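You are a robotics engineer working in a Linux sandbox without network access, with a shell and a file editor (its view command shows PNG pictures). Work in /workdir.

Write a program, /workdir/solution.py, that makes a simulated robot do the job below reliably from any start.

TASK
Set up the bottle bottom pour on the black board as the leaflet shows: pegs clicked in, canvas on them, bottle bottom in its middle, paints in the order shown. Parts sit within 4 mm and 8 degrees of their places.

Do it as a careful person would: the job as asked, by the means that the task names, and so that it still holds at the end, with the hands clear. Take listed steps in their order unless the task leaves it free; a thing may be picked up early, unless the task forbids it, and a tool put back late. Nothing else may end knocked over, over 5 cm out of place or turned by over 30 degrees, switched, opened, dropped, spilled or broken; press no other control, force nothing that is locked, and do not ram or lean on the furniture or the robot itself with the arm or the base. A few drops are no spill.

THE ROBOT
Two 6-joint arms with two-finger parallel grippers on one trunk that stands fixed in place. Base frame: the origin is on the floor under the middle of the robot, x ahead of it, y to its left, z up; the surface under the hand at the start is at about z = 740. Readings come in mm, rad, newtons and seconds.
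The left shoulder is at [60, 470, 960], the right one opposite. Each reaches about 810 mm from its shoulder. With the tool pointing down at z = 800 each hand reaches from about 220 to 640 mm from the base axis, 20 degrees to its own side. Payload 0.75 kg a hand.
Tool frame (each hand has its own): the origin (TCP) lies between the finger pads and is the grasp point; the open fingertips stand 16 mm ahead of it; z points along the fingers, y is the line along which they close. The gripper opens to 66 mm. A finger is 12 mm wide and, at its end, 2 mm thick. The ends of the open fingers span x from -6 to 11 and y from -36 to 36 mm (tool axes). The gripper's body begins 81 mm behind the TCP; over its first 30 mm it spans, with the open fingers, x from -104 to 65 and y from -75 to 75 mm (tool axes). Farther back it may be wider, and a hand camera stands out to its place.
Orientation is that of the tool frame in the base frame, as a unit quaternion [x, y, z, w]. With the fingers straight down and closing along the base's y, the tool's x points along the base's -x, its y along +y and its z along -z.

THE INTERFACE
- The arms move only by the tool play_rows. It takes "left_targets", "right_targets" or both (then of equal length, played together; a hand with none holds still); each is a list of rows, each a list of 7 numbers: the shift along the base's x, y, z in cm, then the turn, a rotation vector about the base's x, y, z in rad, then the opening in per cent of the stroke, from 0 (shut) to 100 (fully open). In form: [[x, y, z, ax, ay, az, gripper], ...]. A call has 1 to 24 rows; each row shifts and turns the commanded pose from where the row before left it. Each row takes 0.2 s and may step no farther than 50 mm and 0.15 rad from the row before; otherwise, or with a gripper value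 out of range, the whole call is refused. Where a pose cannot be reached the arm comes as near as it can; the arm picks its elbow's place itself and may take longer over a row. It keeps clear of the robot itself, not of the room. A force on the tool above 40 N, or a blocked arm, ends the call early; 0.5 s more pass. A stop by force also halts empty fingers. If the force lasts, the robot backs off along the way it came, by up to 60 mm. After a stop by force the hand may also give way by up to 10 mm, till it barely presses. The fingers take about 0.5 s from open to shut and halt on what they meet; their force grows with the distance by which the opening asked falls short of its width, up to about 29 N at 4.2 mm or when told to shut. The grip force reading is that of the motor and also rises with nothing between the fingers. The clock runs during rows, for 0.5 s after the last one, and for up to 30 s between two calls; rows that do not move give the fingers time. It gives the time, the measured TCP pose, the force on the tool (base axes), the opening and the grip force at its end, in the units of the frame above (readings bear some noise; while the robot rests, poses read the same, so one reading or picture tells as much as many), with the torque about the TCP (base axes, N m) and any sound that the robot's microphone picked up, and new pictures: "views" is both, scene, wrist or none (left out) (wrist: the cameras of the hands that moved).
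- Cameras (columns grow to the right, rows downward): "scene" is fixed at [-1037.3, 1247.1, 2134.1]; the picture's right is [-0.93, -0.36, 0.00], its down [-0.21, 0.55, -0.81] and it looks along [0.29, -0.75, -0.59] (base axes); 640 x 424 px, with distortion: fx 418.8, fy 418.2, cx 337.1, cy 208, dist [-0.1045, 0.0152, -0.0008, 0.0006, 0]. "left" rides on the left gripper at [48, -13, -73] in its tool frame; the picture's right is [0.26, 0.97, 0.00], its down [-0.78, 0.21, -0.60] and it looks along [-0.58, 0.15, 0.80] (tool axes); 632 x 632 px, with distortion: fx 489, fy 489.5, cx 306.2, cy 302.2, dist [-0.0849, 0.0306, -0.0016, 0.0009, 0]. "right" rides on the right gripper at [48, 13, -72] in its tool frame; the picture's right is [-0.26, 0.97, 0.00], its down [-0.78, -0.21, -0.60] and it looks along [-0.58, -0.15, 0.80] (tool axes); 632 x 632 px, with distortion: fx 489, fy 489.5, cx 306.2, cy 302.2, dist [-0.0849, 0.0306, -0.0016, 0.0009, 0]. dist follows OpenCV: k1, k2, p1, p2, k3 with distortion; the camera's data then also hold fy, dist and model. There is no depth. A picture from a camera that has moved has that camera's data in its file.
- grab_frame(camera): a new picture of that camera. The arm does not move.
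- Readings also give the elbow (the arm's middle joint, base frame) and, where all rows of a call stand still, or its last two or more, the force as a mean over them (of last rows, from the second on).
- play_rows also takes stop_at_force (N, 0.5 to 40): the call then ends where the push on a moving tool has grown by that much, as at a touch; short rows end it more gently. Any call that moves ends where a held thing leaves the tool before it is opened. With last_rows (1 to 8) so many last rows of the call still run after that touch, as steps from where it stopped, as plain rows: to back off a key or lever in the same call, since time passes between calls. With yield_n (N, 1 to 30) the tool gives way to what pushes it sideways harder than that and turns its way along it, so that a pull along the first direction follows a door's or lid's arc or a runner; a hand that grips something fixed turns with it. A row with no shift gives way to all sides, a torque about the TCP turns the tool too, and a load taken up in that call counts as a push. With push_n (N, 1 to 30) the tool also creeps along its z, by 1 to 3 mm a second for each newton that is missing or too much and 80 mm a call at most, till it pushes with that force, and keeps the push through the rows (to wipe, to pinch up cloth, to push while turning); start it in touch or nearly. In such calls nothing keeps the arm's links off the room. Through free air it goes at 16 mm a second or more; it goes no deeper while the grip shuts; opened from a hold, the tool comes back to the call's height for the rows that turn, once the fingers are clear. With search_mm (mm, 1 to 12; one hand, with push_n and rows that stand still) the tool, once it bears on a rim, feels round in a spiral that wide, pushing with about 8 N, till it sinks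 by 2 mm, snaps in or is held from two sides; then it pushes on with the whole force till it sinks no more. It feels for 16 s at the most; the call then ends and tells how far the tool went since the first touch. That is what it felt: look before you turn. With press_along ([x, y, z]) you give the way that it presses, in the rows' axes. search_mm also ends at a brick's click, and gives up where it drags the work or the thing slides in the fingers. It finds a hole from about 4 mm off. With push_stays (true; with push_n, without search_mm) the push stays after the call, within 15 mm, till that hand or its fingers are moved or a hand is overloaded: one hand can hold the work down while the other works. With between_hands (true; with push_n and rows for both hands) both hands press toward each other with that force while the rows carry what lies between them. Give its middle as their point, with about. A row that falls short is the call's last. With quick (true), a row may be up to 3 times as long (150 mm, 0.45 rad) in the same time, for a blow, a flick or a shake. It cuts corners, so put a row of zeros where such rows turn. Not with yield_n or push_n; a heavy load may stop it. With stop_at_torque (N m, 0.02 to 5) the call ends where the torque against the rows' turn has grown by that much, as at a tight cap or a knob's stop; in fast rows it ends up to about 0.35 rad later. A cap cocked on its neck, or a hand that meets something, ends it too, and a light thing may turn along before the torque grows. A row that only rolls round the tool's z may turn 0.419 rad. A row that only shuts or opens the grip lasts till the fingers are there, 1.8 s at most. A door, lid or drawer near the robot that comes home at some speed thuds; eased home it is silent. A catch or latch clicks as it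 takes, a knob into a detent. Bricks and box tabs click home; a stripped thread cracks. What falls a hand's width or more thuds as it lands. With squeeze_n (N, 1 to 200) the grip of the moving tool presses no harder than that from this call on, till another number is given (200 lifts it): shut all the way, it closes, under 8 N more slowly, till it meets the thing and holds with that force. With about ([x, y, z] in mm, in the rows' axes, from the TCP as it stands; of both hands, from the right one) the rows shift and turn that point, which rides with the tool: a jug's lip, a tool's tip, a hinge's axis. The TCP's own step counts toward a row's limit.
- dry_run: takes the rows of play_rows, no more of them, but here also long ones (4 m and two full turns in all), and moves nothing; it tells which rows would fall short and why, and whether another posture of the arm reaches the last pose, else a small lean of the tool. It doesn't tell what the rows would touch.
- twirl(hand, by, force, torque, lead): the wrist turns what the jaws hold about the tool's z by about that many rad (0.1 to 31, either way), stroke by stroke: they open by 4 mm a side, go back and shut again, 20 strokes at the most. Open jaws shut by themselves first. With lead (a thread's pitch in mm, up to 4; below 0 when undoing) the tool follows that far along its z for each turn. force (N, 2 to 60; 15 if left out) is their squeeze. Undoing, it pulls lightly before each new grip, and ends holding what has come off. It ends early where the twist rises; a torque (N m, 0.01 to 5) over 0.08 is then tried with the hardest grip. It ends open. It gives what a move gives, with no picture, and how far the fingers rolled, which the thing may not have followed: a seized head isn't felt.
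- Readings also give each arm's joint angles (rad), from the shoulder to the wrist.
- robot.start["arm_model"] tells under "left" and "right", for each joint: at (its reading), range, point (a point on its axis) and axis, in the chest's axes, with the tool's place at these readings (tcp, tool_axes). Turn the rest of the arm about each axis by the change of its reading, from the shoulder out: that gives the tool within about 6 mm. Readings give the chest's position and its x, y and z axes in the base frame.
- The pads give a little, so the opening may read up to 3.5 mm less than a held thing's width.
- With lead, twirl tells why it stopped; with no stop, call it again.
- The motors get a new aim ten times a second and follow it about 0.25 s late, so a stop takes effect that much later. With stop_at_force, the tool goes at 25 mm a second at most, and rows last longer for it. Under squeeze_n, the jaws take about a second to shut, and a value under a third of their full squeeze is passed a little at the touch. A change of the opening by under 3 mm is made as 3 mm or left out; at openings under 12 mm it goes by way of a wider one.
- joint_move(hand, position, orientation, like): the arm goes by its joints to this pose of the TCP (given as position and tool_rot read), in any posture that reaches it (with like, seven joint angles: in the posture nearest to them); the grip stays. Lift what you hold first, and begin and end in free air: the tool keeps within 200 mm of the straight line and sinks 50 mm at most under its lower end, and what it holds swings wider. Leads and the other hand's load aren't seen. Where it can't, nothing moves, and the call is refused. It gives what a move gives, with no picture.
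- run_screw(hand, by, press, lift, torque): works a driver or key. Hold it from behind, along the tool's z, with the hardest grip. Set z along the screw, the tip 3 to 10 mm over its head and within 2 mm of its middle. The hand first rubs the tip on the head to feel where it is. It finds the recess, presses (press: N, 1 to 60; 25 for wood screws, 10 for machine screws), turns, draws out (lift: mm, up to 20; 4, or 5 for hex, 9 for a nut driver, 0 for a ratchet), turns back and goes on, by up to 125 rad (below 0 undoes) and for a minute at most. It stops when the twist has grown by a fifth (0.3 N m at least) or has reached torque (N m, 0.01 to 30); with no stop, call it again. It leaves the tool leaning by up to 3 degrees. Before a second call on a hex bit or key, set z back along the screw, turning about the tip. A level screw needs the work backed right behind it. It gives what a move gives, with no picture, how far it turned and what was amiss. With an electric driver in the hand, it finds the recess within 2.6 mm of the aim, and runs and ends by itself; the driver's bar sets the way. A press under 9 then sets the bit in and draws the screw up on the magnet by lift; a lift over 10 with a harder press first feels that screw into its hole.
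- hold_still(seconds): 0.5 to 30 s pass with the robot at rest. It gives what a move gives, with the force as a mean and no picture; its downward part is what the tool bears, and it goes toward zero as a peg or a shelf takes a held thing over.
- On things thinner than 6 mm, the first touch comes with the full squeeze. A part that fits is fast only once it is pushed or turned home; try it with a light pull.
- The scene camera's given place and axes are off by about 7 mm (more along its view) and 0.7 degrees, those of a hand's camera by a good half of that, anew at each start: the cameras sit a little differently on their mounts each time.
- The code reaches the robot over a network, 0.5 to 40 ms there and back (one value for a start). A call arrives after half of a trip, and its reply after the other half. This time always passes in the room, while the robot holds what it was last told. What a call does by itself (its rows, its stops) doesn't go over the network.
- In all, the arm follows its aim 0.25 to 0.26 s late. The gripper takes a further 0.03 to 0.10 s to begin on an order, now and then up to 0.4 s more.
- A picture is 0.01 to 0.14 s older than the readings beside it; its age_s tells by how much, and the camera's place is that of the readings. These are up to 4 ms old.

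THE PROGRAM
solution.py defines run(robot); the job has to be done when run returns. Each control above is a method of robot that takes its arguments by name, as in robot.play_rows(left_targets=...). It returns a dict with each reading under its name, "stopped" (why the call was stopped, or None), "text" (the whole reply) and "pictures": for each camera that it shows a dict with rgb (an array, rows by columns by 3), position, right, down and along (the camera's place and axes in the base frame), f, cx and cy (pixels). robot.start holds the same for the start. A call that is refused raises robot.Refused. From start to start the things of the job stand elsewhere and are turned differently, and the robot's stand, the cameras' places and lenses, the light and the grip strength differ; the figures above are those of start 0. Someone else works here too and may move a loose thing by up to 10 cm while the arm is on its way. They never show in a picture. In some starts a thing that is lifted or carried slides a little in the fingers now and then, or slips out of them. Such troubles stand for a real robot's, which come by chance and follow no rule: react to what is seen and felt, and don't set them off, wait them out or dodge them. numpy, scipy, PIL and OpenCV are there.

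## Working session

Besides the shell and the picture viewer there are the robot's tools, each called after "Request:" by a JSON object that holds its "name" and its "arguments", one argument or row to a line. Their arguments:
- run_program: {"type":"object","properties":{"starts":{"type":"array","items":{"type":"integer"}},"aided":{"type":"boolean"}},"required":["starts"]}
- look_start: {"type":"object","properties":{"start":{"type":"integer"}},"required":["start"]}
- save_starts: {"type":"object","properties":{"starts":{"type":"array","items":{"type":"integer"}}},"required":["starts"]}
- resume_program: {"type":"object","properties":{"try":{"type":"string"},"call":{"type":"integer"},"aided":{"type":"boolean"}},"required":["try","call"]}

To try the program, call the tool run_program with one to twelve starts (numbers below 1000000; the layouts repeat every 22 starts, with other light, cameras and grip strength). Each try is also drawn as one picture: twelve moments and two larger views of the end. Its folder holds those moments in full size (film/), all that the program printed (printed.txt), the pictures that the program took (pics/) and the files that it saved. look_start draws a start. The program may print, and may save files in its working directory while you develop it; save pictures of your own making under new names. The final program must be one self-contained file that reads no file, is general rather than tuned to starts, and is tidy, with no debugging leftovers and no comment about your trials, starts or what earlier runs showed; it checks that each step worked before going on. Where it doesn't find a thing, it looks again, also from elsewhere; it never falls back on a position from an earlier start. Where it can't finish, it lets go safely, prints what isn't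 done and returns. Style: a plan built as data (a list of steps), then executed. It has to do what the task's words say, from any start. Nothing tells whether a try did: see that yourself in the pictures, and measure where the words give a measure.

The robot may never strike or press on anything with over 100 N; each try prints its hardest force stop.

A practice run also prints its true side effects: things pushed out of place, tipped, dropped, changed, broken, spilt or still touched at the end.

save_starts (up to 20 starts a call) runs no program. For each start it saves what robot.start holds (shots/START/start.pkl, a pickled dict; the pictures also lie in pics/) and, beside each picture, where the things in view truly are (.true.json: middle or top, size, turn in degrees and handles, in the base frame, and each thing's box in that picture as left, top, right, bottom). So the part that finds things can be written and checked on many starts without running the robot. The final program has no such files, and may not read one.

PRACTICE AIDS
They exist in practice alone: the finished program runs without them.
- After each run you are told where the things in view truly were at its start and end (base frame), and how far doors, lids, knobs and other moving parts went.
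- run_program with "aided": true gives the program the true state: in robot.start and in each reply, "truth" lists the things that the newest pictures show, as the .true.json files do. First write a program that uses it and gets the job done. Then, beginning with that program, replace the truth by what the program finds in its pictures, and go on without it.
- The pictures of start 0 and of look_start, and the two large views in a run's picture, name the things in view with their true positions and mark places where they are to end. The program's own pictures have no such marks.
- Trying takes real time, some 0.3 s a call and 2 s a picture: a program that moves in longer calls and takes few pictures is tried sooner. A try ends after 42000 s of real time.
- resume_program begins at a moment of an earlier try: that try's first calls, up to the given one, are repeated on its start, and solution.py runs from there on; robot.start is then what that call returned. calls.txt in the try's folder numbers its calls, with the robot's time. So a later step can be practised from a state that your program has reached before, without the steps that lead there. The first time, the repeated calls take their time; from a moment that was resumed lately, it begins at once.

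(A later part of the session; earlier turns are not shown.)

```bash
cd /workdir; cat p/10_geometry.py p/20_body.py p/30_view.py
```

```text
"""Sets up the bottle bottom pour: pegs, canvas, bottle bottom and paints on the black board.

The arms first calibrate themselves on the markings of the board. Every part is then found by
fitting its outline to pictures of the hand cameras, brought to its place and looked at again.
Lengths are in mm, angles in rad; a pose is a 4 x 4 matrix in the calibrated base frame.
"""
import itertools
import math
from dataclasses import dataclass, field

import cv2
import numpy as np
from scipy.optimize import least_squares
from scipy.spatial.transform import Rotation


class Trouble(Exception):
    """Something did not go as planned; the step looks again and has another go."""


# ------------------------------------------------------------------------------ geometry

X, Y, Z = np.eye(3)
rad = np.radians


def turn(axis, angle):
    """Pose turned about axis 0, 1 or 2. An array of angles gives an array of poses."""
    angle = np.asarray(angle, float)
    i, j = (axis + 1) % 3, (axis + 2) % 3
    pose = np.zeros(angle.shape + (4, 4))
    pose[..., axis, axis] = pose[..., 3, 3] = 1
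    pose[..., i, i] = pose[..., j, j] = np.cos(angle)
    pose[..., j, i] = np.sin(angle)
    pose[..., i, j] = -np.sin(angle)
    return pose


def shift(x=0.0, y=0.0, z=0.0):
    """Pose shifted by x, y, z. Arrays give an array of poses."""
    offset = np.stack(np.broadcast_arrays(x, y, z), -1)
    pose = np.zeros(offset.shape[:-1] + (4, 4)) + np.eye(4)
    pose[..., :3, 3] = offset
    return pose


def make_pose(rotation, position):
    pose = shift(*position)
    pose[:3, :3] = rotation
    return pose


def twist(vector):
    """Pose from a shift and a rotation vector."""
    return make_pose(Rotation.from_rotvec(vector[3:]).as_matrix(), vector[:3])


def difference(a, b):
    """Shift and rotation vector, in base axes, that take pose b to pose a."""
    rotation = Rotation.from_matrix(a[:3, :3] @ b[:3, :3].T)
    return np.r_[a[:3, 3] - b[:3, 3], rotation.as_rotvec()]


def displaced(pose, step):
    """The pose shifted and turned about its own origin, in base axes."""
    return make_pose(twist(step)[:3, :3] @ pose[:3, :3], pose[:3, 3] + step[:3])


def inverse(pose):
    return np.linalg.inv(pose)


def carry(pose, points):
    """Points given in the frame of a pose (or of many poses), in the frame outside it."""
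    return np.asarray(points, float) @ np.swapaxes(pose[..., :3, :3], -1, -2) + (
        pose[..., None, :3, 3] if pose.ndim > 2 else pose[:3, 3])


def norm(vector):
    return np.linalg.norm(vector, axis=-1)


def unit(vector):
    return vector / np.maximum(norm(vector), 1e-9)[..., None]


def wrap(angle, period=2 * math.pi):
    return (angle + period / 2) % period - period / 2


def heading(vector):
    return math.atan2(vector[1], vector[0])


def lean(pose):
    """Angle between the z axis of a pose and the vertical."""
    return math.acos(np.clip(pose[2, 2], -1, 1))


def grid(*axes):
    """All combinations of the values on the axes, as one flat array per axis."""
    return [axis.ravel() for axis in np.meshgrid(*axes, indexing='ij')]


def circle(radius, count, z=0.0):
    angles = np.arange(count) * 2 * math.pi / count
    return np.stack([radius * np.cos(angles), radius * np.sin(angles), np.full(count, z)], 1)


DOWNWARD = turn(1, math.pi)


def pointing(azimuth, tilt, roll=0.0):
    """Orientation with z down, tilted toward an azimuth and then rolled about z."""
    return turn(2, azimuth) @ turn(1, -np.asarray(tilt)) @ DOWNWARD @ turn(2, roll)


# ------------------------------------------------------------------------------ the robot's body

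SHOULDERS = {'left': (60, 470, 960), 'right': (60, -470, 960)}
SIDES = {'left': 1, 'right': -1}
JOINT_SLOTS = [0, 1, 3, 4, 5, 6]
JOINT_SIGNS = {'left': np.array([-1, 1, 1, -1, 1, -1]), 'right': np.ones(6)}
JOINT_RANGES = np.array([[-3.054, -1.815, 0.035, -3.054, -1.832, -3.054],
                         [3.054, 1.221, 3.106, 3.054, 2.199, 3.054]])
JOINT_AXES = [2, 1, 1, 2, 1, 2]
ELBOW_OFFSET, LINK, HAND = 60.0, 300.0, 199.7
STROKE = 66.0
FINGERTIP = 16.0


def joint_frames(q):
    """Frames of the six joints and of the tool, seen from the shoulder."""
    links = [shift(), shift(ELBOW_OFFSET, 0, LINK), shift(z=LINK), shift(), shift(), shift(z=HAND)]
    frames, pose = [], np.eye(4)
    for j, (axis, link) in enumerate(zip(JOINT_AXES, links)):
        pose = pose @ turn(axis, q[..., j])
        frames.append(pose)
        pose = pose @ link
    return frames + [pose]


def jacobian(q):
    """How the tool shifts and turns with each joint."""
    *frames, tool = joint_frames(q)
    axes = np.stack([frame[..., :3, axis] for frame, axis in zip(frames, JOINT_AXES)], -2)
    levers = np.stack([(tool - frame)[..., :3, 3] for frame in frames], -2)
    return np.swapaxes(np.concatenate([np.cross(axes, levers), axes], -1), -1, -2)


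def joint_angles(tool, bend):
    """Angles for tool poses seen from the shoulder, with the wrist bent to side +1 or -1."""
    wrist = tool[..., :3, 3] - HAND * tool[..., :3, 2]
    upper, kink = math.hypot(ELBOW_OFFSET, LINK), math.atan2(ELBOW_OFFSET, LINK)
    cosine = (norm(wrist) ** 2 - upper ** 2 - LINK ** 2) / (2 * upper * LINK)
    elbow = np.arccos(np.where(abs(cosine) < 1, cosine, np.nan))
    waist = np.arctan2(wrist[..., 1], wrist[..., 0])
    shoulder = (np.arctan2(norm(wrist[..., :2]), wrist[..., 2]) - kink
                - np.arctan2(LINK * np.sin(elbow), upper + LINK * np.cos(elbow)))
    m = np.swapaxes(turn(2, waist) @ turn(1, shoulder + elbow + kink), -1, -2) @ tool
    return np.stack([waist, shoulder, elbow + kink,
                     np.arctan2(bend * m[..., 1, 2], bend * m[..., 0, 2]),
                     bend * np.arccos(np.clip(m[..., 2, 2], -1, 1)),
                     np.arctan2(bend * m[..., 2, 1], -bend * m[..., 2, 0])], -1)


# Sections of a finger: z, least and greatest x, and y of its two faces beyond half the gap.
FINGER = np.array([[16, -2, 8, 0, 2.5], [8, -5, 10, 0.7, 6], [0, -7.5, 11.5, 1.5, 9],
                   [-10, -11, 13.5, 2.5, 13.5], [-20, -14.5, 15.5, 3, 17.5],
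                   [-30, -18, 17.5, 4, 22], [-40, -21, 20, 5, 26], [-54, -25, 25, 5, 32],
                   [-70, -22, 22, 4, 33]])
# The rest of the hand as balls: x, y, z and radius.
PALM = np.array([(x, y, -91, 16) for x in (-9, 9) for y in range(-63, 64, 18)]
                + [(x, y, z, 12) for x, z in ((-94, -106), (-72, -132), (-68, -112), (-88, -122))
                   for y in (-14, 14)]
                + [(55, y, -82, 13) for y in (-13, 13)]
                + [(34, 0, -92, 14), (-45, 0, -125, 22), (0, 0, -125, 38), (0, 0, -160, 48),
                   (0, 0, -200, 42)], float)


def finger_corners(gap, side):
    return np.array([(x, side * (gap / 2 + y), z) for z, x0, x1, y0, y1 in FINGER
                     for x in (x0, (x0 + x1) / 2, x1) for y in (y0, y1)])


def hand_balls(gap):
    """The hand at a finger gap as balls; far from the tips they are given a little extra room."""
    corners = np.vstack([finger_corners(gap, 1), finger_corners(gap, -1)])
    return np.vstack([np.c_[corners, np.clip((8 - corners[:, 2]) / 20, 0, 3)], PALM])


@dataclass
class Block:
    """An obstacle: a box, or a cylinder about z, centred on a pose."""
    pose: np.ndarray
    half: tuple
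    round: bool = False

    def distance(self, points):
        local = abs((points - self.pose[:3, 3]) @ self.pose[:3, :3])
        if self.round:
            outside = [np.hypot(local[..., 0], local[..., 1]) - self.half[0]]
        else:
            outside = [local[..., 0] - self.half[0], local[..., 1] - self.half[1]]
        outside = np.array(outside + [local[..., 2] - self.half[2]])
        return np.sqrt((np.maximum(outside, 0) ** 2).sum(0)) + np.minimum(outside.max(0), 0)


def clearance(points, radii, blocks):
    """Least distance from each set of balls (sets by balls by 3) to the blocks."""
    least = np.full(len(points), 200.0)
    middles = points.mean(1)
    spreads = (norm(points - middles[:, None]) + radii).max(1)
    for block in blocks:
        near = block.distance(middles) - spreads < least
        if near.any():
            least[near] = np.minimum(least[near], (block.distance(points[near]) - radii).min(1))
    return least


# ------------------------------------------------------------------------------ pictures

def nominal_mount(hand):
    """Pose of a hand's camera (x right, y down, z ahead) in the tool frame, as designed."""
    side = SIDES[hand]
    return (shift(48.2, -12.7 * side, -72) @ turn(2, rad(165.15) * side) @ turn(1, rad(36.64))
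            @ turn(2, rad(-90)))


def sample(image, pixels):
    """Values of a float image at pixel places; NaN outside of it."""
    flat = np.nan_to_num(pixels, nan=-9).reshape(-1, 2).astype(np.float32)
    padded = np.vstack([flat, np.zeros((-len(flat) % 1024 or 1024, 2), np.float32)])
    values = cv2.remap(image, padded.reshape(-1, 1024, 2), None, cv2.INTER_LINEAR,
                       borderMode=cv2.BORDER_CONSTANT, borderValue=(np.nan,) * 4)
    tail = image.shape[2:]
    return values.reshape(-1, *tail)[:len(flat)].reshape(pixels.shape[:-1] + tail)


class View:
    """A picture of a hand camera with the pose that it was taken from."""

    def __init__(self, picture, tool, mount, gap):
        self.rgb = np.asarray(picture['rgb'], np.uint8)
        self.lens = np.array([[picture['f'], 0, picture['cx']],
                              [0, picture.get('fy', picture['f']), picture['cy']], [0, 0, 1]])
        self.distortion = np.array(picture.get('dist', np.zeros(5)), float)
        self.tool, self.pose, self.gap = tool, tool @ mount, gap
        self.layers = {}
        hidden = np.zeros(self.rgb.shape[:2], np.uint8)
        for side in (1, -1):
            corners = self.project(carry(tool, finger_corners(gap, side)[:48]), clip=False)
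            cv2.fillConvexPoly(hidden, cv2.convexHull(corners.round().astype(np.int32)), 1)
        self.fingers = cv2.dilate(hidden, np.ones((7, 7), np.uint8)) > 0

    @property
    def eye(self):
        return self.pose[:3, 3]

    def project(self, points, clip=True):
        """Pixel places of points; NaN for those far outside the field of view."""
        local = (np.asarray(points, float) - self.eye) @ self.pose[:3, :3]
        depth = np.maximum(local[..., 2], 1e-3)
        x, y = local[..., 0] / depth, local[..., 1] / depth
        k1, k2, p1, p2 = self.distortion[:4]
        square = np.minimum(x * x + y * y, 1.4)
        radial = 1 + k1 * square + k2 * square ** 2
        bent = np.stack([x * radial + 2 * p1 * x * y + p2 * (square + 2 * x * x),
                         y * radial + p1 * (square + 2 * y * y) + 2 * p2 * x * y], -1)
        pixels = bent * self.lens[[0, 1], [0, 1]] + self.lens[:2, 2]
        return np.where((square < 1.4)[..., None], pixels, np.nan) if clip else pixels

    def rays(self, pixels):
        flat = np.asarray(pixels, float).reshape(-1, 1, 2)
        ideal = cv2.undistortPoints(flat, self.lens, self.distortion).reshape(-1, 2)
        return unit(np.c_[ideal, np.ones(len(ideal))]) @ self.pose[:3, :3].T

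    def on_level(self, pixels, z):
        """Where the rays through pixels meet the level plane at height z."""
        rays = self.rays(pixels)
        return self.eye + rays * ((z - self.eye[2]) / np.minimum(rays[:, 2:], -1e-3))

    def layer(self, paint):
        """The float image paint(rgb), with NaN where the fingers hide the scene."""
        if paint not in self.layers:
            image = np.array(paint(self.rgb.astype(np.float32)), np.float32)
            image[self.fingers] = np.nan
            self.layers[paint] = image
        return self.layers[paint]

    def read(self, paint, points):
        return sample(self.layer(paint), self.project(points))


def paleness(rgb):
    return rgb.min(2)


def level_grid(centre, reach, step):
    """Points of a square, level grid: rows run along y, columns along x."""
    ticks = np.arange(-reach, reach + step / 2, step)
    x, y = np.meshgrid(ticks, ticks)
    return np.stack([x, y, 0 * x], -1) + centre


# ------------------------------------------------------------------------------ fitting outlines

@dataclass
class Outline:
    """Points on the contours of a thing, in its frame, with the directions across them.

    A width above 0 marks a bright line of that width; 0 an edge with the thing on the inner side.
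    """
    points: np.ndarray
    across: np.ndarray
    along: np.ndarray
    width: np.ndarray

    def __add__(self, other):
        return Outline(*(np.concatenate(pair) for pair in zip(vars(self).values(),
                                                              vars(other).values())))

    def __getitem__(self, index):
        return Outline(*(part[index] for part in vars(self).values()))

    def at(self, pose):
        rotation = pose[:3, :3].T
        return Outline(carry(pose, self.points), self.across @ rotation, self.along @ rotation,
                       self.width)


def ring(radius, count, z=0.0, width=0.0):
    outward = circle(1, count)
    return Outline(circle(radius, count, z), outward, np.cross(Z, outward), np.full(count, width))


def rectangle(half_x, half_y, count, width=0.0):
    spread = np.linspace(-0.93, 0.93, count)[:, None]
    sides = []
    for outward, along, out, half in ((X, Y, half_x, half_y), (Y, X, half_y, half_x)):
        for sign in (1, -1):
            sides.append(Outline(sign * out * outward + spread * half * along,
                                 np.tile(sign * outward, (count, 1)), np.tile(along, (count, 1)),
                                 np.full(count, width)))
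    return sum(sides[1:], sides[0])


def image_normals(view, outline):
    """Pixels of an outline, its outward normals in the picture, and pixels per mm across it."""
    pixels = view.project(outline.points)
    normals = unit(view.project(outline.points + 0.1 * outline.along) - pixels)[:, ::-1] * [1, -1]
    scale = ((view.project(outline.points + 0.1 * outline.across) - pixels) * normals).sum(1) * 10
    return pixels, normals * np.where(scale < 0, -1, 1)[:, None], abs(scale)


def snap(view, outline, paint, span, contrast):
    """Seeks each point of an outline across it, up to span mm away, in a layer of the view.

    Returns the indices of the points found, their pixels, the normals there, and how many of the
    points were in sight.
    """
    pixels, normals, scale = image_normals(view, outline)
    reach = np.clip(span * view.lens[0, 0] / norm(outline.points - view.eye), 2.0, 45.0)
    flank = np.clip(np.nan_to_num(outline.width * scale) / 2 + 2, 2, 10)
    edge = outline.width == 0
    flank = np.round(np.where(edge, 1.5, flank) * 2).astype(int)
    half, pad = int(2 * reach.max()) + 3, flank.max()
    steps = np.arange(-half - pad, half + pad + 1) / 2
    profiles = sample(view.layer(paint), pixels[:, None] + steps[:, None] * normals[:, None])
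    rows, columns = np.arange(len(pixels))[:, None], np.arange(pad, pad + 2 * half + 1)
    inner = profiles[rows, columns - flank[:, None]]
    outer = profiles[rows, columns + flank[:, None]]
    if profiles.ndim == 3:
        response = norm(inner - outer)
    else:
        response = np.where(edge[:, None], inner - outer,
                            profiles[rows, columns] - np.maximum(inner, outer))
    offsets = steps[columns]
    in_sight = np.isfinite(response[:, half])
    response = np.nan_to_num(response)
    weighted = response * np.clip(1 - 0.6 * (offsets / reach[:, None]) ** 2, 0, None)
    best = np.where(abs(offsets) <= reach[:, None], weighted, 0).argmax(1)
    peak = response[rows[:, 0], best]
    around = abs(np.arange(len(offsets)) - best[:, None]) <= flank[:, None] + 1
    weights = np.clip(response - peak[:, None] / 2, 0, None) * around
    found = np.flatnonzero(in_sight & (peak > contrast))
    shifts = (weights[found] @ offsets) / weights[found].sum(1)
    return found, pixels[found] + shifts[:, None] * normals[found], normals[found], in_sight.sum()


@dataclass
class Fit:
    """The pose that fits best, and how many outline points in sight agree with it."""
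    pose: np.ndarray
    hits: int
    in_sight: int
    points: np.ndarray
    spread: np.ndarray

    @property
    def share(self):
        return self.hits / max(self.in_sight, 1)


def fit_outline(views, outline_for, pose, freedom, spans, paint, contrast):
    """Moves a pose until the outline lies on what the views show.

    outline_for(eye) gives the outline as seen from a place in the thing's frame. freedom holds
    how far the pose may be expected to shift and turn, in base axes.
    """
    start, freedom = pose, np.array(freedom, float)
    for span in spans:
        matches, in_sight = [], 0
        for view in views:
            outline = outline_for(carry(inverse(pose), view.eye))
            found, pixels, normals, count = snap(view, outline.at(pose), paint, span, contrast)
            in_sight += count
            if len(found):
                matches.append((view, outline.points[found], pixels, normals))
        if not matches:
            return Fit(start, 0, in_sight, np.zeros((0, 3)), freedom)
        for _ in range(4):
            rows, misses, tolerances = [], [], []
            for view, points, pixels, normals in matches:
                points = carry(pose, points)
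                here = view.project(points, clip=False)
                slope = np.stack([((view.project(points + 0.1 * axis, clip=False) - here)
                                   * normals).sum(1) * 10 for axis in np.eye(3)], 1)
                rows.append(np.c_[slope, np.cross(points - pose[:3, 3], slope)] * freedom)
                misses.append(((pixels - here) * normals).sum(1))
                tolerances.append(np.maximum(norm(slope) * span / 3, 0.6))
            rows, misses, tolerances = map(np.concatenate, (rows, misses, tolerances))
            weights = 1 / (tolerances ** 2 + misses ** 2)
            information = rows.T @ (rows * weights[:, None]) + np.eye(6)
            pull = rows.T @ (weights * misses) - difference(pose, start) / np.maximum(freedom, 1e-6)
            pose = displaced(pose, np.linalg.solve(information, pull) * freedom)
    agree = abs(misses) < np.maximum(tolerances * 1.5, 1.2)
    points = np.concatenate([match[1] for match in matches])[agree]
    return Fit(pose, int(agree.sum()), int(in_sight), points,
               np.sqrt(np.diag(np.linalg.inv(information))) * freedom)
```

```bash
cd /workdir; cat p/40_board.py p/42_shapes.py
```

```text
# ------------------------------------------------------------------------------ the black board

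TABLE = 740.0
BOARD_TOP, BOARD_HALF = 761.0, 150.0
SQUARE_MIDDLE = np.array([0, -50.0, 0])
HOLES = [SQUARE_MIDDLE + (62 * u, 62 * v, 0) for v in (1, -1) for u in (1, -1)]
SOCKETS = [np.array([58.0 * k, 102, 0]) for k in range(-2, 3)]
MARKINGS = sum([ring(5.7, 12, width=1.5).at(shift(*hole)) for hole in HOLES]
               + [ring(21.1, 24, width=1.5).at(shift(*socket)) for socket in SOCKETS],
               rectangle(78.1, 78.1, 30, width=2.5).at(shift(*SQUARE_MIDDLE)))


def seek_markings(view, guess, yaws):
    """Coarse pose of the board: its white lines are matched in a top view of the picture."""
    step, reach, size = 2.0, 360, 200
    plan = view.read(paleness, level_grid([*guess[:2, 3], BOARD_TOP], reach, step))
    known = np.isfinite(plan)
    lines = cv2.morphologyEx(np.where(known, plan, 255), cv2.MORPH_TOPHAT, np.ones((5, 5)))
    lines = np.clip(lines - 6, 0, 30) * cv2.erode(known.astype(np.uint8), np.ones((5, 5)))
    lines = cv2.GaussianBlur(lines, (0, 0), 1.2)
    lines -= cv2.GaussianBlur(lines, (0, 0), 5)
    best = (-math.inf,)
    for scale, yaw in itertools.product((0.93, 0.965, 1, 1.035, 1.07), yaws):
        stencil = np.zeros((size, size), np.float32)
        dots = np.round(carry(turn(2, yaw), MARKINGS.points) * scale / step + size / 2).astype(int)
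        stencil[dots[:, 1], dots[:, 0]] = 1
        _, score, _, corner = cv2.minMaxLoc(cv2.matchTemplate(lines, stencil, cv2.TM_CCORR))
        best = max(best, (score, scale, yaw, corner))
    _, scale, yaw, corner = best
    seen = np.r_[guess[:2, 3] + (np.array(corner) + size / 2) * step - reach, BOARD_TOP]
    return shift(*(view.eye + (seen - view.eye) / scale)) @ turn(2, yaw)


def fit_markings(views, guess, freedom, spans=(7, 5, 3, 1.5, 1.5)):
    return fit_outline(views, lambda eye: MARKINGS, guess, freedom, spans, paleness, 12)


def board_as_seen(view, guess, yaw_doubt):
    """The pose at which one view sees the board, free in all six ways, or None."""
    yaws = heading(guess[:, 0]) + np.arange(-yaw_doubt, yaw_doubt + 0.01, rad(2.5))
    fit = fit_markings([view], seek_markings(view, guess, yaws), [30, 30, 30, 0.2, 0.2, 0.2])
    return fit if fit.hits > 110 and fit.share > 0.7 else None


# ------------------------------------------------------------------------------ shapes

class Lathe:
    """A shape turned about z, given by the z and the radius of its profile's corners."""

    def __init__(self, profile, spacing, disc=0.0):
        self.profile = np.array(profile, float)
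        self.spacing, self.disc = spacing, disc
        self.bottom, self.top = self.profile[[0, -1], 0]
        self.radius = self.profile[:, 1].max()

    def radius_at(self, z):
        return np.interp(z, *self.profile.T, left=-1, right=-1)

    def block(self, pose):
        return Block(pose, (self.radius, self.radius, self.top), round=True)

    def balls(self):
        """Small balls on the surface: x, y, z and radius."""
        levels = np.union1d(self.profile[:, 0], np.linspace(self.bottom, self.top, 5))
        points = np.vstack([circle(self.radius_at(z), 12, z) for z in levels])
        return np.c_[points, np.zeros(len(points))]

    def outline(self, eye):
        """The silhouette as seen from the eye, and the disc on top where it shows."""
        corners = np.vstack([(self.bottom, 0), self.profile, (self.top, 0)])
        slopes = np.diff(corners, axis=0)
        parts = [ring(self.disc, 24, self.top)] if self.disc and eye[2] > self.top + 40 else []
        for (z, radius), before, after in zip(self.profile, slopes, slopes[1:]):
            rim = ring(radius, math.ceil(2 * math.pi * radius / self.spacing), z)
            faces = [unit(rise * rim.across - flare * Z) for rise, flare in (before, after)]
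            facing = [((eye - rim.points) * face).sum(1) > 0 for face in faces]
            rim.across = unit(faces[0] + faces[1])
            parts.append(rim[facing[0] != facing[1]])
            rise, flare = after
            cosine = (radius + flare * (eye[2] - z) / max(rise, 1e-6)) / max(norm(eye[:2]), 1e-6)
            count = int(rise / self.spacing)
            for sign in (1, -1) if count and abs(cosine) < 1 else ():
                outward = turn(2, heading(eye) + sign * math.acos(cosine))[:3, 0]
                along = rise * Z + flare * outward
                points = z * Z + radius * outward + np.outer(np.arange(count) + 0.5, along) / count
                parts.append(Outline(points, np.tile(outward, (count, 1)),
                                     np.tile(unit(along), (count, 1)), np.zeros(count)))
        outline = sum(parts[1:], parts[0])
        rays = outline.points + 0.6 * outline.across + np.multiply.outer(
            np.linspace(-1, 1, 31) * 2 * self.top, unit(eye - outline.points))
        covered = (norm(rays[..., :2]) < self.radius_at(rays[..., 2])).any(0)
        return outline[~covered | (outline.points[:, 2] == self.top) & (outline.across[:, 2] == 0)]


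class Dome(Lathe):
    """The bottle bottom, which is told by the five dark lines in its grooves."""

    def __init__(self):
        super().__init__([(-12.5, 28.5), (-2, 28), (7, 24), (12.5, 17)], 5)
        out = np.arange(4, 24.1, 2)
        groove = Outline(np.c_[out, 0 * out, 7.3 - out ** 3 / 1200], np.tile(Y, (len(out), 1)),
                         unit(X - np.outer(out ** 2 / 400, Z)), np.full(len(out), 2.5))
        self.star = sum((groove.at(turn(2, rad(72 * k))) for k in range(1, 5)), groove)

    def outline(self, eye):
        facing = (np.cross(self.star.along, self.star.across) * unit(eye - self.star.points)).sum(1)
        return self.star[facing > 0.45]


class Slab:
    """A box, given by half its size. Its outline has the inner edges only if these show."""

    def __init__(self, half, spacing, inner_edges):
        self.half, self.inner_edges = np.array(half, float), inner_edges
        self.bottom, self.top = -self.half[2], self.half[2]
        edges = []
        for k, a, b in itertools.product(range(3), (1, -1), (1, -1)):
            along, first, second = np.roll(np.eye(3), -k, 0) * [[1], [a], [b]]
            count = int(2 * half[k] / spacing)
            steps = ((np.arange(count) + 0.5) / max(count, 1) * 2 - 1)[:, None]
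            edges.append((Outline((first + second + steps * along) * self.half,
                                  np.tile(unit(first + second), (count, 1)),
                                  np.tile(along, (count, 1)), np.zeros(count)),
                          np.tile([first, second], (count, 1, 1))))
        self.edges = sum((edge for edge, _ in edges[1:]), edges[0][0])
        self.faces = np.concatenate([faces for _, faces in edges])

    def block(self, pose):
        return Block(pose, self.half)

    def balls(self):
        return np.c_[self.edges.points, np.zeros(len(self.faces))]

    def outline(self, eye):
        facing = ((eye - self.edges.points)[:, None] * self.faces).sum(2) > 0
        return self.edges[facing.any(1) if self.inner_edges else facing[:, 0] != facing[:, 1]]


PEG = Lathe([(-17.5, 3.2), (-16.5, 4), (-6.501, 4), (-6.5, 9.5), (11.5, 9.5), (17.5, 7.5)], 2.5)
POT = Lathe([(-26, 17.5), (19.999, 22), (20, 23.5), (26, 23.5)], 5, disc=18)
PLAIN_POT = Lathe(POT.profile, 5)
DOME = Dome()
CANVAS = Slab((75, 75, 8.5), 8, True)
TRAY = Slab((150, 110, 4.5), 15, False)


# ------------------------------------------------------------------------------ colours

def tint(strong, weak):
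    """A layer that tells how far some colour channels outshine the others, from 0 to 255."""
    def paint(rgb):
        high, low = rgb[..., strong], rgb[..., weak]
        return 255 * (high.min(-1) - low.max(-1)) / (high.max(-1) + 10)
    return paint


def colours(rgb):
    return rgb


def darkness(rgb):
    return -rgb[..., 1]


def whiteness(rgb):
    """How much paler each spot is than its surroundings."""
    pale = np.log(paleness(rgb) + 10)
    around = cv2.medianBlur(cv2.resize(paleness(rgb), None, fx=0.125, fy=0.125).astype(np.uint8), 25)
    return 400 * (pale - np.log(cv2.resize(around, pale.shape[::-1]) + 10.0))


redness, woodenness = tint([0], [1, 2]), tint([0], [2])
# Each paint with the layer that shows it and the value above which it does.
PAINTS = {'navy': (tint([2], [0, 1]), 65), 'white': (whiteness, 30), 'green': (tint([1], [0, 2]), 40),
          'turquoise': (tint([1, 2], [0]), 50), 'yellow': (tint([0, 1], [2]), 115)}


# ------------------------------------------------------------------------------ seeking

def vote(views, paint, threshold, points):
    """For each point, the share of the views in which a layer lies above the threshold there."""
    values = np.array([view.read(paint, points) for view in views])
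    return (values > threshold).sum(0) / (np.isfinite(values).sum(0) + 1)


def spots(views, paint, threshold, centre, reach, size, count):
    """Places on a level where the views agree on a patch of a layer, the best first."""
    step = size / 4
    points = level_grid(centre, reach, step)
    votes = cv2.GaussianBlur(vote(views, paint, threshold, points), (0, 0), 2)
    peaks = (votes == cv2.dilate(votes, np.ones((7, 7)))) & (votes > 0.17)
    return points[peaks][np.argsort(-votes[peaks])][:count]


def seek_outline(views, outline_for, poses, offsets, paint, blur, contrast):
    """Tries each pose at all offsets. Returns the best place for each, the best of them first."""
    results = []
    for pose in poses:
        scores = np.zeros(len(offsets))
        for view in views:
            outline = outline_for(carry(inverse(pose), view.eye)).at(pose)
            _, normals, _ = image_normals(view, outline)
            steps = normals * (blur * view.lens[0, 0] / norm(outline.points - view.eye))[:, None]
            pixels = view.project(outline.points + offsets[:, None])
            inner, outer = (sample(view.layer(paint), pixels + k * steps) for k in (-1, 1))
            if outline.width.any():
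                inner, outer = sample(view.layer(paint), pixels), np.maximum(inner, outer)
            change = inner - outer
            response = np.clip(norm(change) if change.ndim == 3 else change, 0, 3 * contrast)
            scores += np.nansum(response - contrast, 1) / max(len(steps), 1)
        results.append((scores.max(), shift(*offsets[scores.argmax()]) @ pose))
    return [pose for _, pose in sorted(results, key=lambda result: -result[0])]


def offsets_within(reach, step, heights=(0,)):
    ticks = np.arange(-reach, reach + step / 2, step)
    return np.stack(grid(ticks, ticks, heights), 1)


def showing(views, point, count=5):
    """The views that have a point in sight, the nearest first."""
    views = [view for view in views if np.isfinite(view.read(paleness, np.array([point]))[0])]
    return sorted(views, key=lambda view: norm(view.eye - point))[:count]


def best_fit(fits):
    return max(fits, key=lambda fit: fit.hits - 0.4 * fit.in_sight)


def lying(point, tilt, count):
    return shift(*point) @ turn(2, np.arange(count) * 2 * math.pi / count) @ turn(1, tilt)


def fit_peg(views, pose, spans=(4, 2.5, 1.5, 1)):
    return fit_outline(views, PEG.outline, pose, [5, 5, 5, 0.3, 0.3, 0.3], spans, redness, 25)


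def pot_shape(paint):
    return PLAIN_POT if paint == 'white' else POT


def fit_pot(views, paint, pose, spans=(4, 3, 2, 1.5)):
    return fit_outline(views, pot_shape(paint).outline, pose, [5, 5, 5, 0.15, 0.15, 0.15], spans,
                       colours, 14)


def fit_dome(views, pose, spans=(4, 3, 2, 1.5, 1.5)):
    return fit_outline(views, DOME.outline, pose, [5, 5, 5, 0.15, 0.15, 0.15], spans, darkness, 25)


def find_pegs(views, centre, reach):
    """Fits of all the pegs that the views show within reach of a place."""
    fits = []
    for spot in spots(views, redness, 90, [*centre[:2], TABLE + 18], reach, 12, 7):
        near = showing(views, spot)
        poses = [*lying(spot, rad(95), 12), shift(*spot), shift(*spot) @ DOWNWARD]
        poses = seek_outline(near, PEG.outline, poses, offsets_within(9, 3, (-8, 0, 8)), redness,
                             2.5, 25)
        fit = best_fit(fit_peg(near, pose) for pose in poses[:3])
        if fit.share > 0.45 and fit.hits > 30 and all(
                norm(fit.pose[:3, 3] - other.pose[:3, 3]) > 12 for other in fits):
            fits.append(fit)
    return fits


def paint_share(views, pose, paint):
    """How much of the paint in a pot at this pose shows the given colour."""
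    layer, threshold = PAINTS[paint]
    spine = [(0, 0, z) for z in (-20, -10, 0)] if lean(pose) > 1 else circle(9, 5, POT.top)
    return vote(views, layer, threshold, carry(pose, spine)).mean()


def find_pot(views, paint, centre, reach):
    """Fit of the pot with this paint, standing or lying, or None."""
    fits = []
    for level, upright in ((TABLE + 61, True), (TABLE + 22, False)):
        for spot in spots(views, *PAINTS[paint], [*centre[:2], level], reach, 20, 4):
            near = showing(views, spot)
            poses = [shift(*spot - POT.top * Z)] if upright else lying(spot, rad(83), 16)
            heights = (-9, 0, 6) if upright else (-1, 8)
            poses = seek_outline(near, pot_shape(paint).outline, poses,
                                 offsets_within(12, 4, heights), colours, 3, 14)
            fits += [fit for fit in (fit_pot(near, paint, pose) for pose in poses[:3])
                     if fit.share > 0.55 and fit.hits > 50 and paint_share(near, fit.pose, paint) > 0.4]
    return best_fit(fits) if fits else None


def find_dome(views, centre, reach):
    fits = []
    for spot in spots(views, PAINTS['turquoise'][0], 30, [*centre[:2], centre[2] + 5], reach, 24, 4):
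        near = showing(views, spot)
        poses = shift(*spot - 5 * Z) @ turn(2, rad(np.arange(0, 72, 9)))
        poses = seek_outline(near, DOME.outline, poses, offsets_within(12, 2, (-9, -4.5, 0, 4.5)),
                             darkness, 3, 20)
        fits += [fit for fit in (fit_dome(near, pose) for pose in poses[:2])
                 if fit.share > 0.6 and fit.hits > 40]
    return best_fit(fits) if fits else None


def scan(views, outline_for, centre, reach, yaws, paint, contrast):
    """The likeliest level poses of a large thing anywhere within reach of a place."""
    tiles = level_grid(centre, max(round(reach / 100 - 0.5), 0) * 100, 100).reshape(-1, 3)
    poses = [shift(*tile) @ turn(2, yaw) for tile in tiles for yaw in yaws]
    poses = seek_outline(views, outline_for, poses, offsets_within(50, 12.5), paint, 9, contrast)
    poses = [pose @ turn(2, rad(more)) for pose in poses[:4] for more in (-4, 0, 4)]
    return seek_outline(views, outline_for, poses, offsets_within(9, 3), paint, 3, contrast)[:4]


def fit_canvas(views, pose, spans=(5, 3, 2, 1.5, 1.5)):
    return fit_outline(views, CANVAS.outline, pose, [6, 6, 6, 0.1, 0.1, 0.1], spans, colours, 14)


def find_canvas(views, centre, reach):
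    poses = scan(views, CANVAS.outline, centre, reach, rad(np.arange(0, 90, 10)), colours, 14)
    fit = best_fit(fit_canvas(views, pose) for pose in poses)
    return fit if fit.share > 0.6 and fit.hits > 70 else None


def find_trays(views):
    """Poses of the wooden boards that the parts lie on and around."""
    trays = []
    for spot in spots(views, woodenness, 50, [500, 0, TABLE + TRAY.top], 700, 100, 3):
        near = showing(views, spot, 7)
        poses = scan(near, TRAY.outline, spot, 150, rad(np.arange(0, 180, 10)), woodenness, 25)
        fit = best_fit(fit_outline(near, TRAY.outline, pose, [6, 6, 0.5, 0, 0, 0.1], (6, 4, 2, 2),
                                   woodenness, 25) for pose in poses)
        wood = vote(near, woodenness, 50, carry(fit.pose, level_grid(TRAY.top * Z, 100, 20))).mean()
        if fit.share > 0.45 and wood > 0.3 and all(norm(fit.pose[:3, 3] - tray[:3, 3]) > 200
                                                   for tray in trays):
            trays.append(fit.pose)
    return trays


# The leaflet's frame lies on the table under the middle of its lower edge, with y toward its back.
# Its last picture shows the finished board from above.
SHEET = turn(0, rad(60)) @ shift(y=155)
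PLAN_VIEW, PLAN_SCALE = SHEET @ shift(126.3, -84.8), 0.3433


def plan_outline(eye):
    pale = sum((ring(8, 10).at(shift(*socket * PLAN_SCALE)) for socket in SOCKETS),
               rectangle(26, 26, 8).at(shift(y=-17.8)))
    pale.across = -pale.across
    return (rectangle(51.5, 51.5, 14) + pale).at(PLAN_VIEW)


def find_leaflet(views):
    outline = plan_outline(None)
    poses = scan(views, lambda eye: outline, [700, 0, TABLE], 350, rad(np.arange(-120, -59, 10)),
                 darkness, 25)
    fit = best_fit(fit_outline(views, lambda eye: outline, pose, [8, 8, 1, 0, 0, 0.1],
                               (5, 3, 2, 1.5), darkness, 25) for pose in poses)
    return fit if fit.share > 0.7 and fit.hits > 90 else None


def paint_order(views, leaflet):
    """The paints as the leaflet shows them in the sockets, or None if the views don't tell."""
    order = []
    for socket in SOCKETS:
        disc = carry(leaflet @ PLAN_VIEW, circle(2.5, 6) + socket * PLAN_SCALE)
        seen = np.concatenate([view.read(colours, disc) for view in views])
        seen = seen[np.isfinite(seen[:, 0])]
        if not len(seen):
            return None
        strength = {paint: layer(np.median(seen, 0)) / threshold
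                    for paint, (layer, threshold) in PAINTS.items() if paint != 'white'}
        order.append(max(strength, key=strength.get) if max(strength.values()) > 0.6 else 'white')
    return order if len(set(order)) == len(order) else None
```

```bash
cd /workdir; cat p/50_arm.py p/60_calibrate.py
```

```text
# ------------------------------------------------------------------------------ an arm

# Expected size of the errors of an arm: joint offsets, pose of its foot, pose of its camera.
ARM_ERRORS = np.array([0.012] * 3 + [0.04] * 3 + [6] * 3 + [0.005] * 3 + [4] * 3 + [0.005] * 3)
JOINT_COST = np.array([1.0, 1.0, 1.0, 0.5, 0.5, 0.3])


def friction_lag(q, rising):
    """How far the joints come to rest from their aim after a rising or a falling move."""
    reach = norm(joint_frames(q)[3][:2, 3]) / 1000
    up = [-0.0025, 0.027 * reach - 0.007, -0.001, -0.0035, -0.0035, -0.0025]
    down = [0.0025, 0.086 * reach + 0.005, 0.012, 0.0035, 0.005, 0.003]
    return np.where(rising, up, down)


def usable(q, margin=0.07):
    """Whether joint readings keep off the end stops and off a stretched elbow."""
    inside = (q > JOINT_RANGES[0] + margin) & (q < JOINT_RANGES[1] - margin)
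    return inside.all(-1) & (q[..., 2] > 0.45 + margin)


class Arm:
    """One arm: its calibrated model, its latest readings and the ways to move it."""

    def __init__(self, robot, hand):
        self.robot, self.hand = robot, hand
        self.foot = shift(*SHOULDERS[hand])
        self.errors = np.zeros(len(ARM_ERRORS))
        self.load = np.zeros((0, 4))
        self.note(robot.start)
        self.opening = min(self.gap, STROKE)
        self.aim = self.q.copy()
        self.rising = np.ones(6, bool)

    # The model.

    @property
    def mount(self):
        return displaced(nominal_mount(self.hand), self.errors[12:])

    @property
    def tool(self):
        return self.tool_at(self.q)

    def slip(self, q):
        """How far the true joint angles lie from these readings."""
        shove, swivel = self.errors[6:9], self.errors[9:12]
        tip = joint_frames(q)[-1][..., :3, 3]
        weights = np.array([0.001] * 3 + [0.5] * 3)
        error = np.concatenate([shove + np.cross(swivel, tip), swivel + 0 * tip], -1) * weights
        slopes = jacobian(q) * weights[:, None]
        across = np.swapaxes(slopes, -1, -2)
        return self.errors[:6] + np.linalg.solve(across @ slopes + 1e-4 * np.eye(6),
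                                                 across @ error[..., None])[..., 0]

    def tool_at(self, q):
        """Where the tool truly is at these joint readings."""
        return self.read_pose(q + self.slip(q))

    def read_pose(self, q):
        """Where the robot takes the tool to be at these joint readings."""
        return self.foot @ joint_frames(q)[-1]

    def solve(self, tools, bend):
        """Joint readings for true tool poses; NaN where these lie out of reach."""
        true = joint_angles(inverse(self.foot) @ tools, bend)
        near = usable(true - self.errors[:6], 0)
        q = np.where(near[..., None], true - self.errors[:6], np.nan)
        for _ in range(3):
            q[near] = true[near] - self.slip(q[near])
        return np.where(usable(q)[..., None], q, np.nan)

    def azimuth_of(self, point):
        return heading(np.asarray(point)[:2] - self.foot[:2, 3])

    def room(self, q, blocks, balls=None):
        """Clearance of the hand, its load and the forearm at each row of joint readings."""
        balls = np.vstack([hand_balls(self.opening), self.load]) if balls is None else balls
        frames = joint_frames(np.atleast_2d(q + self.slip(np.asarray(q))))
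        forearm = carry(self.foot @ frames[2], np.outer([120, 180, 240], Z))
        points = np.concatenate([carry(self.foot @ frames[-1], balls[:, :3]), forearm], 1)
        return clearance(points, np.r_[balls[:, 3], 40, 40, 40], blocks)

    # Readings.

    def note(self, reply):
        """Takes in a reply. The finer pose reading sharpens the joint readings."""
        name = self.hand + '_'
        q = np.array(reply[name + 'joint angles'])[JOINT_SLOTS] * JOINT_SIGNS[self.hand]
        pose = make_pose(Rotation.from_quat(reply[name + 'tool_rot']).as_matrix(),
                         reply[name + 'position'])
        noise = np.array([0.1] * 3 + [0.001] * 3)
        slopes = jacobian(q) / noise[:, None]
        self.q = q + np.linalg.solve(slopes.T @ slopes + np.eye(6) / 0.001 ** 2,
                                     slopes.T @ (difference(pose, self.read_pose(q)) / noise))
        self.gap = reply[name + 'finger_gap']
        self.reply = reply
        return reply

    def photograph(self):
        picture = self.robot.grab_frame(camera=self.hand)['pictures'][self.hand]
        return View(picture, self.tool, self.mount, self.gap)

    # Moves.

    def swing(self, q):
        """Goes by the joints to these readings, through free air."""
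        moving = abs(q - self.q) > 0.004
        self.rising = np.where(moving, q > self.q, self.rising)
        aim = np.where(moving, q - friction_lag(q, self.rising), self.aim + q - self.q)
        pose, like = self.read_pose(aim), np.zeros(7)
        like[JOINT_SLOTS] = aim * JOINT_SIGNS[self.hand]
        try:
            self.note(self.robot.joint_move(
                hand=self.hand, position=pose[:3, 3].tolist(), like=like.tolist(),
                orientation=Rotation.from_matrix(pose[:3, :3]).as_quat().tolist()))
        except self.robot.Refused as refusal:
            raise Trouble(f'the {self.hand} arm refused a move: {refusal}') from None
        self.aim = aim
        if self.reply['stopped']:
            raise Trouble(f"the {self.hand} arm stopped: {self.reply['stopped']}")

    def play(self, aims, rest=1, **options):
        """Plays rows through these joint aims, then rests for some rows."""
        poses = self.read_pose(np.vstack([self.aim, *aims]))
        steps = [difference(b, a) * [0.1, 0.1, 0.1, 1, 1, 1] for a, b in zip(poses, poses[1:])]
        rows = [[*map(float, step), float(100 * self.opening / STROKE)]
                for step in steps + [np.zeros(6)] * rest]
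        self.aim = np.vstack([self.aim, *aims])[-1]
        for first in range(0, len(rows), 24):
            reply = self.note(self.robot.play_rows(
                **{self.hand + '_targets': rows[first:first + 24]}, **options))
            if reply['stopped'] or 'out of reach' in reply['text']:
                self.aim = self.q.copy()
                return reply['stopped'] or 'out of reach'
        return None

    def grip(self, opening, squeeze=None):
        self.opening = float(np.clip(opening, 0, STROKE))
        self.play([], rest=3, **({'squeeze_n': squeeze} if squeeze else {}))

    def glide(self, goal, pace=12.0, **options):
        """Moves the tool straight to a true pose, pace mm a row, allowing for joint friction."""
        start = self.tool
        step = difference(goal, start)
        count = math.ceil(max(norm(step[:3]) / pace, norm(step[3:]) / 0.08, 1))
        tools = np.array([displaced(start, step * (k + 1) / count) for k in range(count)])
        path = self.solve(tools, np.sign(self.q[4] + self.errors[4]))
        if np.isnan(path).any() or abs(np.diff(np.vstack([self.q, path]), axis=0)).max() > 0.6:
            raise Trouble(f'the {self.hand} arm has no straight way')
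        aims, held = [], self.q
        extra = self.q - self.aim - friction_lag(self.q, self.rising)
        for q in path:
            moving = abs(q - held) > 0.0012
            self.rising = np.where(moving, q > held, self.rising)
            held = np.where(moving, q, held)
            aims.append(held - friction_lag(held, self.rising) - extra)
        return self.play(aims, **options)

    def settle(self, goal, tolerance=0.8, tries=4):
        """Corrects the tool's pose in free air until the readings agree with the goal."""
        for _ in range(tries):
            error = difference(goal, self.tool)
            if norm(error[:3]) < tolerance and norm(error[3:]) < 0.02 * tolerance:
                break
            self.glide(goal)

    def route(self, goal, blocks):
        """Joint waypoints from here to the goal that keep clear of the blocks, or None."""
        def free(a, b, margin):
            count = int(max(abs(b - a) * JOINT_COST) / 0.03) + 2
            return self.room(np.linspace(a, b, count), blocks).min() > margin

        def raised(q, height):
            return q - np.array([0, 1, 0, 0, 0, 0]) * height

        margin = min(25, 0.7 * self.room([self.q, goal], blocks).min() - 0.5)
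        middle = (self.q + goal) / 2
        ways = [[]] + [[raised(middle, h)] for h in (0.15, 0.3)]
        ways += [[raised(self.q, h), raised(goal, h)] for h in (0.12, 0.25, 0.4, 0.6)]
        detours = np.random.default_rng(0).normal(size=(60, 6)) * [0.3, 0.3, 0.3, 0.5, 0.5, 0.5]
        ways += [[raised(self.q, 0.1), raised(middle, 0.3) + d, raised(goal, 0.1)] for d in detours]
        for way in ways:
            stops = np.array([self.q, *way, goal])
            if usable(stops[1:-1]).all() and all(free(a, b, margin) for a, b in zip(stops, stops[1:])):
                return stops
        return None

    def travel(self, goal, blocks):
        stops = self.route(goal, blocks)
        if stops is None:
            raise Trouble(f'the {self.hand} arm has no free way')
        for a, b in zip(stops, stops[1:]):
            count = int(max(abs(b - a) * JOINT_COST) / 0.55) + 1
            for q in np.linspace(a, b, count + 1)[1:]:
                self.swing(q)
        self.play([], rest=2)

    def viewpoints(self, target, distances, azimuths, tilts):
        """Joint readings from which the camera looks at a target in the given directions."""
        distance, azimuth, tilt, roll = grid(distances, azimuths, tilts, rad(range(0, 360, 20)))
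        cameras = shift(*target) @ pointing(azimuth, tilt, roll) @ shift(z=-distance)
        q = np.vstack([self.solve(cameras @ inverse(self.mount), bend) for bend in (1, -1)])
        return q[np.isfinite(q[:, 0])]

    def easiest(self, options, blocks, margin=25, penalty=0.0):
        """Of many joint readings, the nearest that leave enough room, or None."""
        cost = abs(options - self.q) @ JOINT_COST + penalty
        for batch in np.array_split(options[np.argsort(cost)], len(options) // 100 + 1):
            clear = self.room(batch, blocks) > margin if len(batch) else []
            if np.any(clear):
                return batch[np.argmax(clear)]
        return None


# ------------------------------------------------------------------------------ calibration

PLATFORM = Block(shift(-115, 0, 790), (300, 700, 45))
TABLETOP = Block(shift(500, 0, TABLE - 200), (900, 1200, 200))
# Until the things have been found, the hands keep above them and short of the table's back.
UNKNOWN = [Block(shift(500, 0, 620), (900, 1200, 200)), Block(shift(940, 0, 900), (300, 900, 130)),
           PLATFORM]
AHEAD = np.array([470, 0, BOARD_TOP])


def calibrate(arms, sightings, board):
    """Fits the errors of the arms and the board's pose to sightings of the board.

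    An arm's sighting holds its joint readings, some marked points and the directions in which its
    camera saw them. Returns the board's pose and the miss of each sighting, in rad.
    """
    size = len(ARM_ERRORS)

    def apply(values):
        for k, arm in enumerate(arms):
            arm.errors = values[k * size:(k + 1) * size] * ARM_ERRORS
        return displaced(board, np.r_[values[-3:-1] * 10, 0, 0, 0, values[-1] / 20])

    def misses(values):
        pose = apply(values)
        return np.concatenate([
            unit(np.einsum('nij,nkj->nki', (inverse(arm.tool_at(q) @ arm.mount) @ pose)[:, :3],
                           np.insert(points, 3, 1, 2))) - rays for arm, q, points, rays in stacks])

    stacks = [(arm, *map(np.array, zip(*sightings[arm]))) for arm in arms if sightings[arm]]
    start = np.concatenate([arm.errors / ARM_ERRORS for arm in arms] + [np.zeros(3)])
    values = least_squares(lambda v: np.r_[misses(v).ravel() / 0.0015, v[:-3]], start,
                           loss='soft_l1', f_scale=2).x
    return apply(values), norm(misses(values)).mean(1)


def sighting(arm, view, fit):
    points = fit.points[np.linspace(0, len(fit.points) - 1, 12).astype(int)]
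    return arm.q, points, unit(carry(inverse(view.pose) @ fit.pose, points))


def varied_postures(arm, target, count, blocks):
    """Postures that look at the target and differ as much as can be, in a handy order."""
    azimuths = arm.azimuth_of(target) + rad([-70, -35, 0, 35, 70, 140, -140])
    options = arm.viewpoints(target, [230, 300, 370], azimuths, rad([12, 28, 42]))
    options = options[(abs(options[:, 3]) < 1.9) & (abs(options[:, 5]) < 2.8)
                      & (options[:, 2] > 0.7) & (abs(options[:, 4]) > 0.35)]
    options = options[np.random.default_rng(0).permutation(len(options))[:600]]
    options = options[arm.room(options, blocks) > 45]
    chosen, apart = [], np.full(len(options), np.inf)
    while len(options) and len(chosen) < count:
        chosen.append(options[apart.argmax()])
        apart = np.minimum(apart, norm((options - chosen[-1]) * [2, 1.5, 1.5, 0.8, 1, 0.5]))
    while chosen:
        yield chosen.pop(int(np.argmin(abs(np.array(chosen) - arm.q) @ JOINT_COST)))
```

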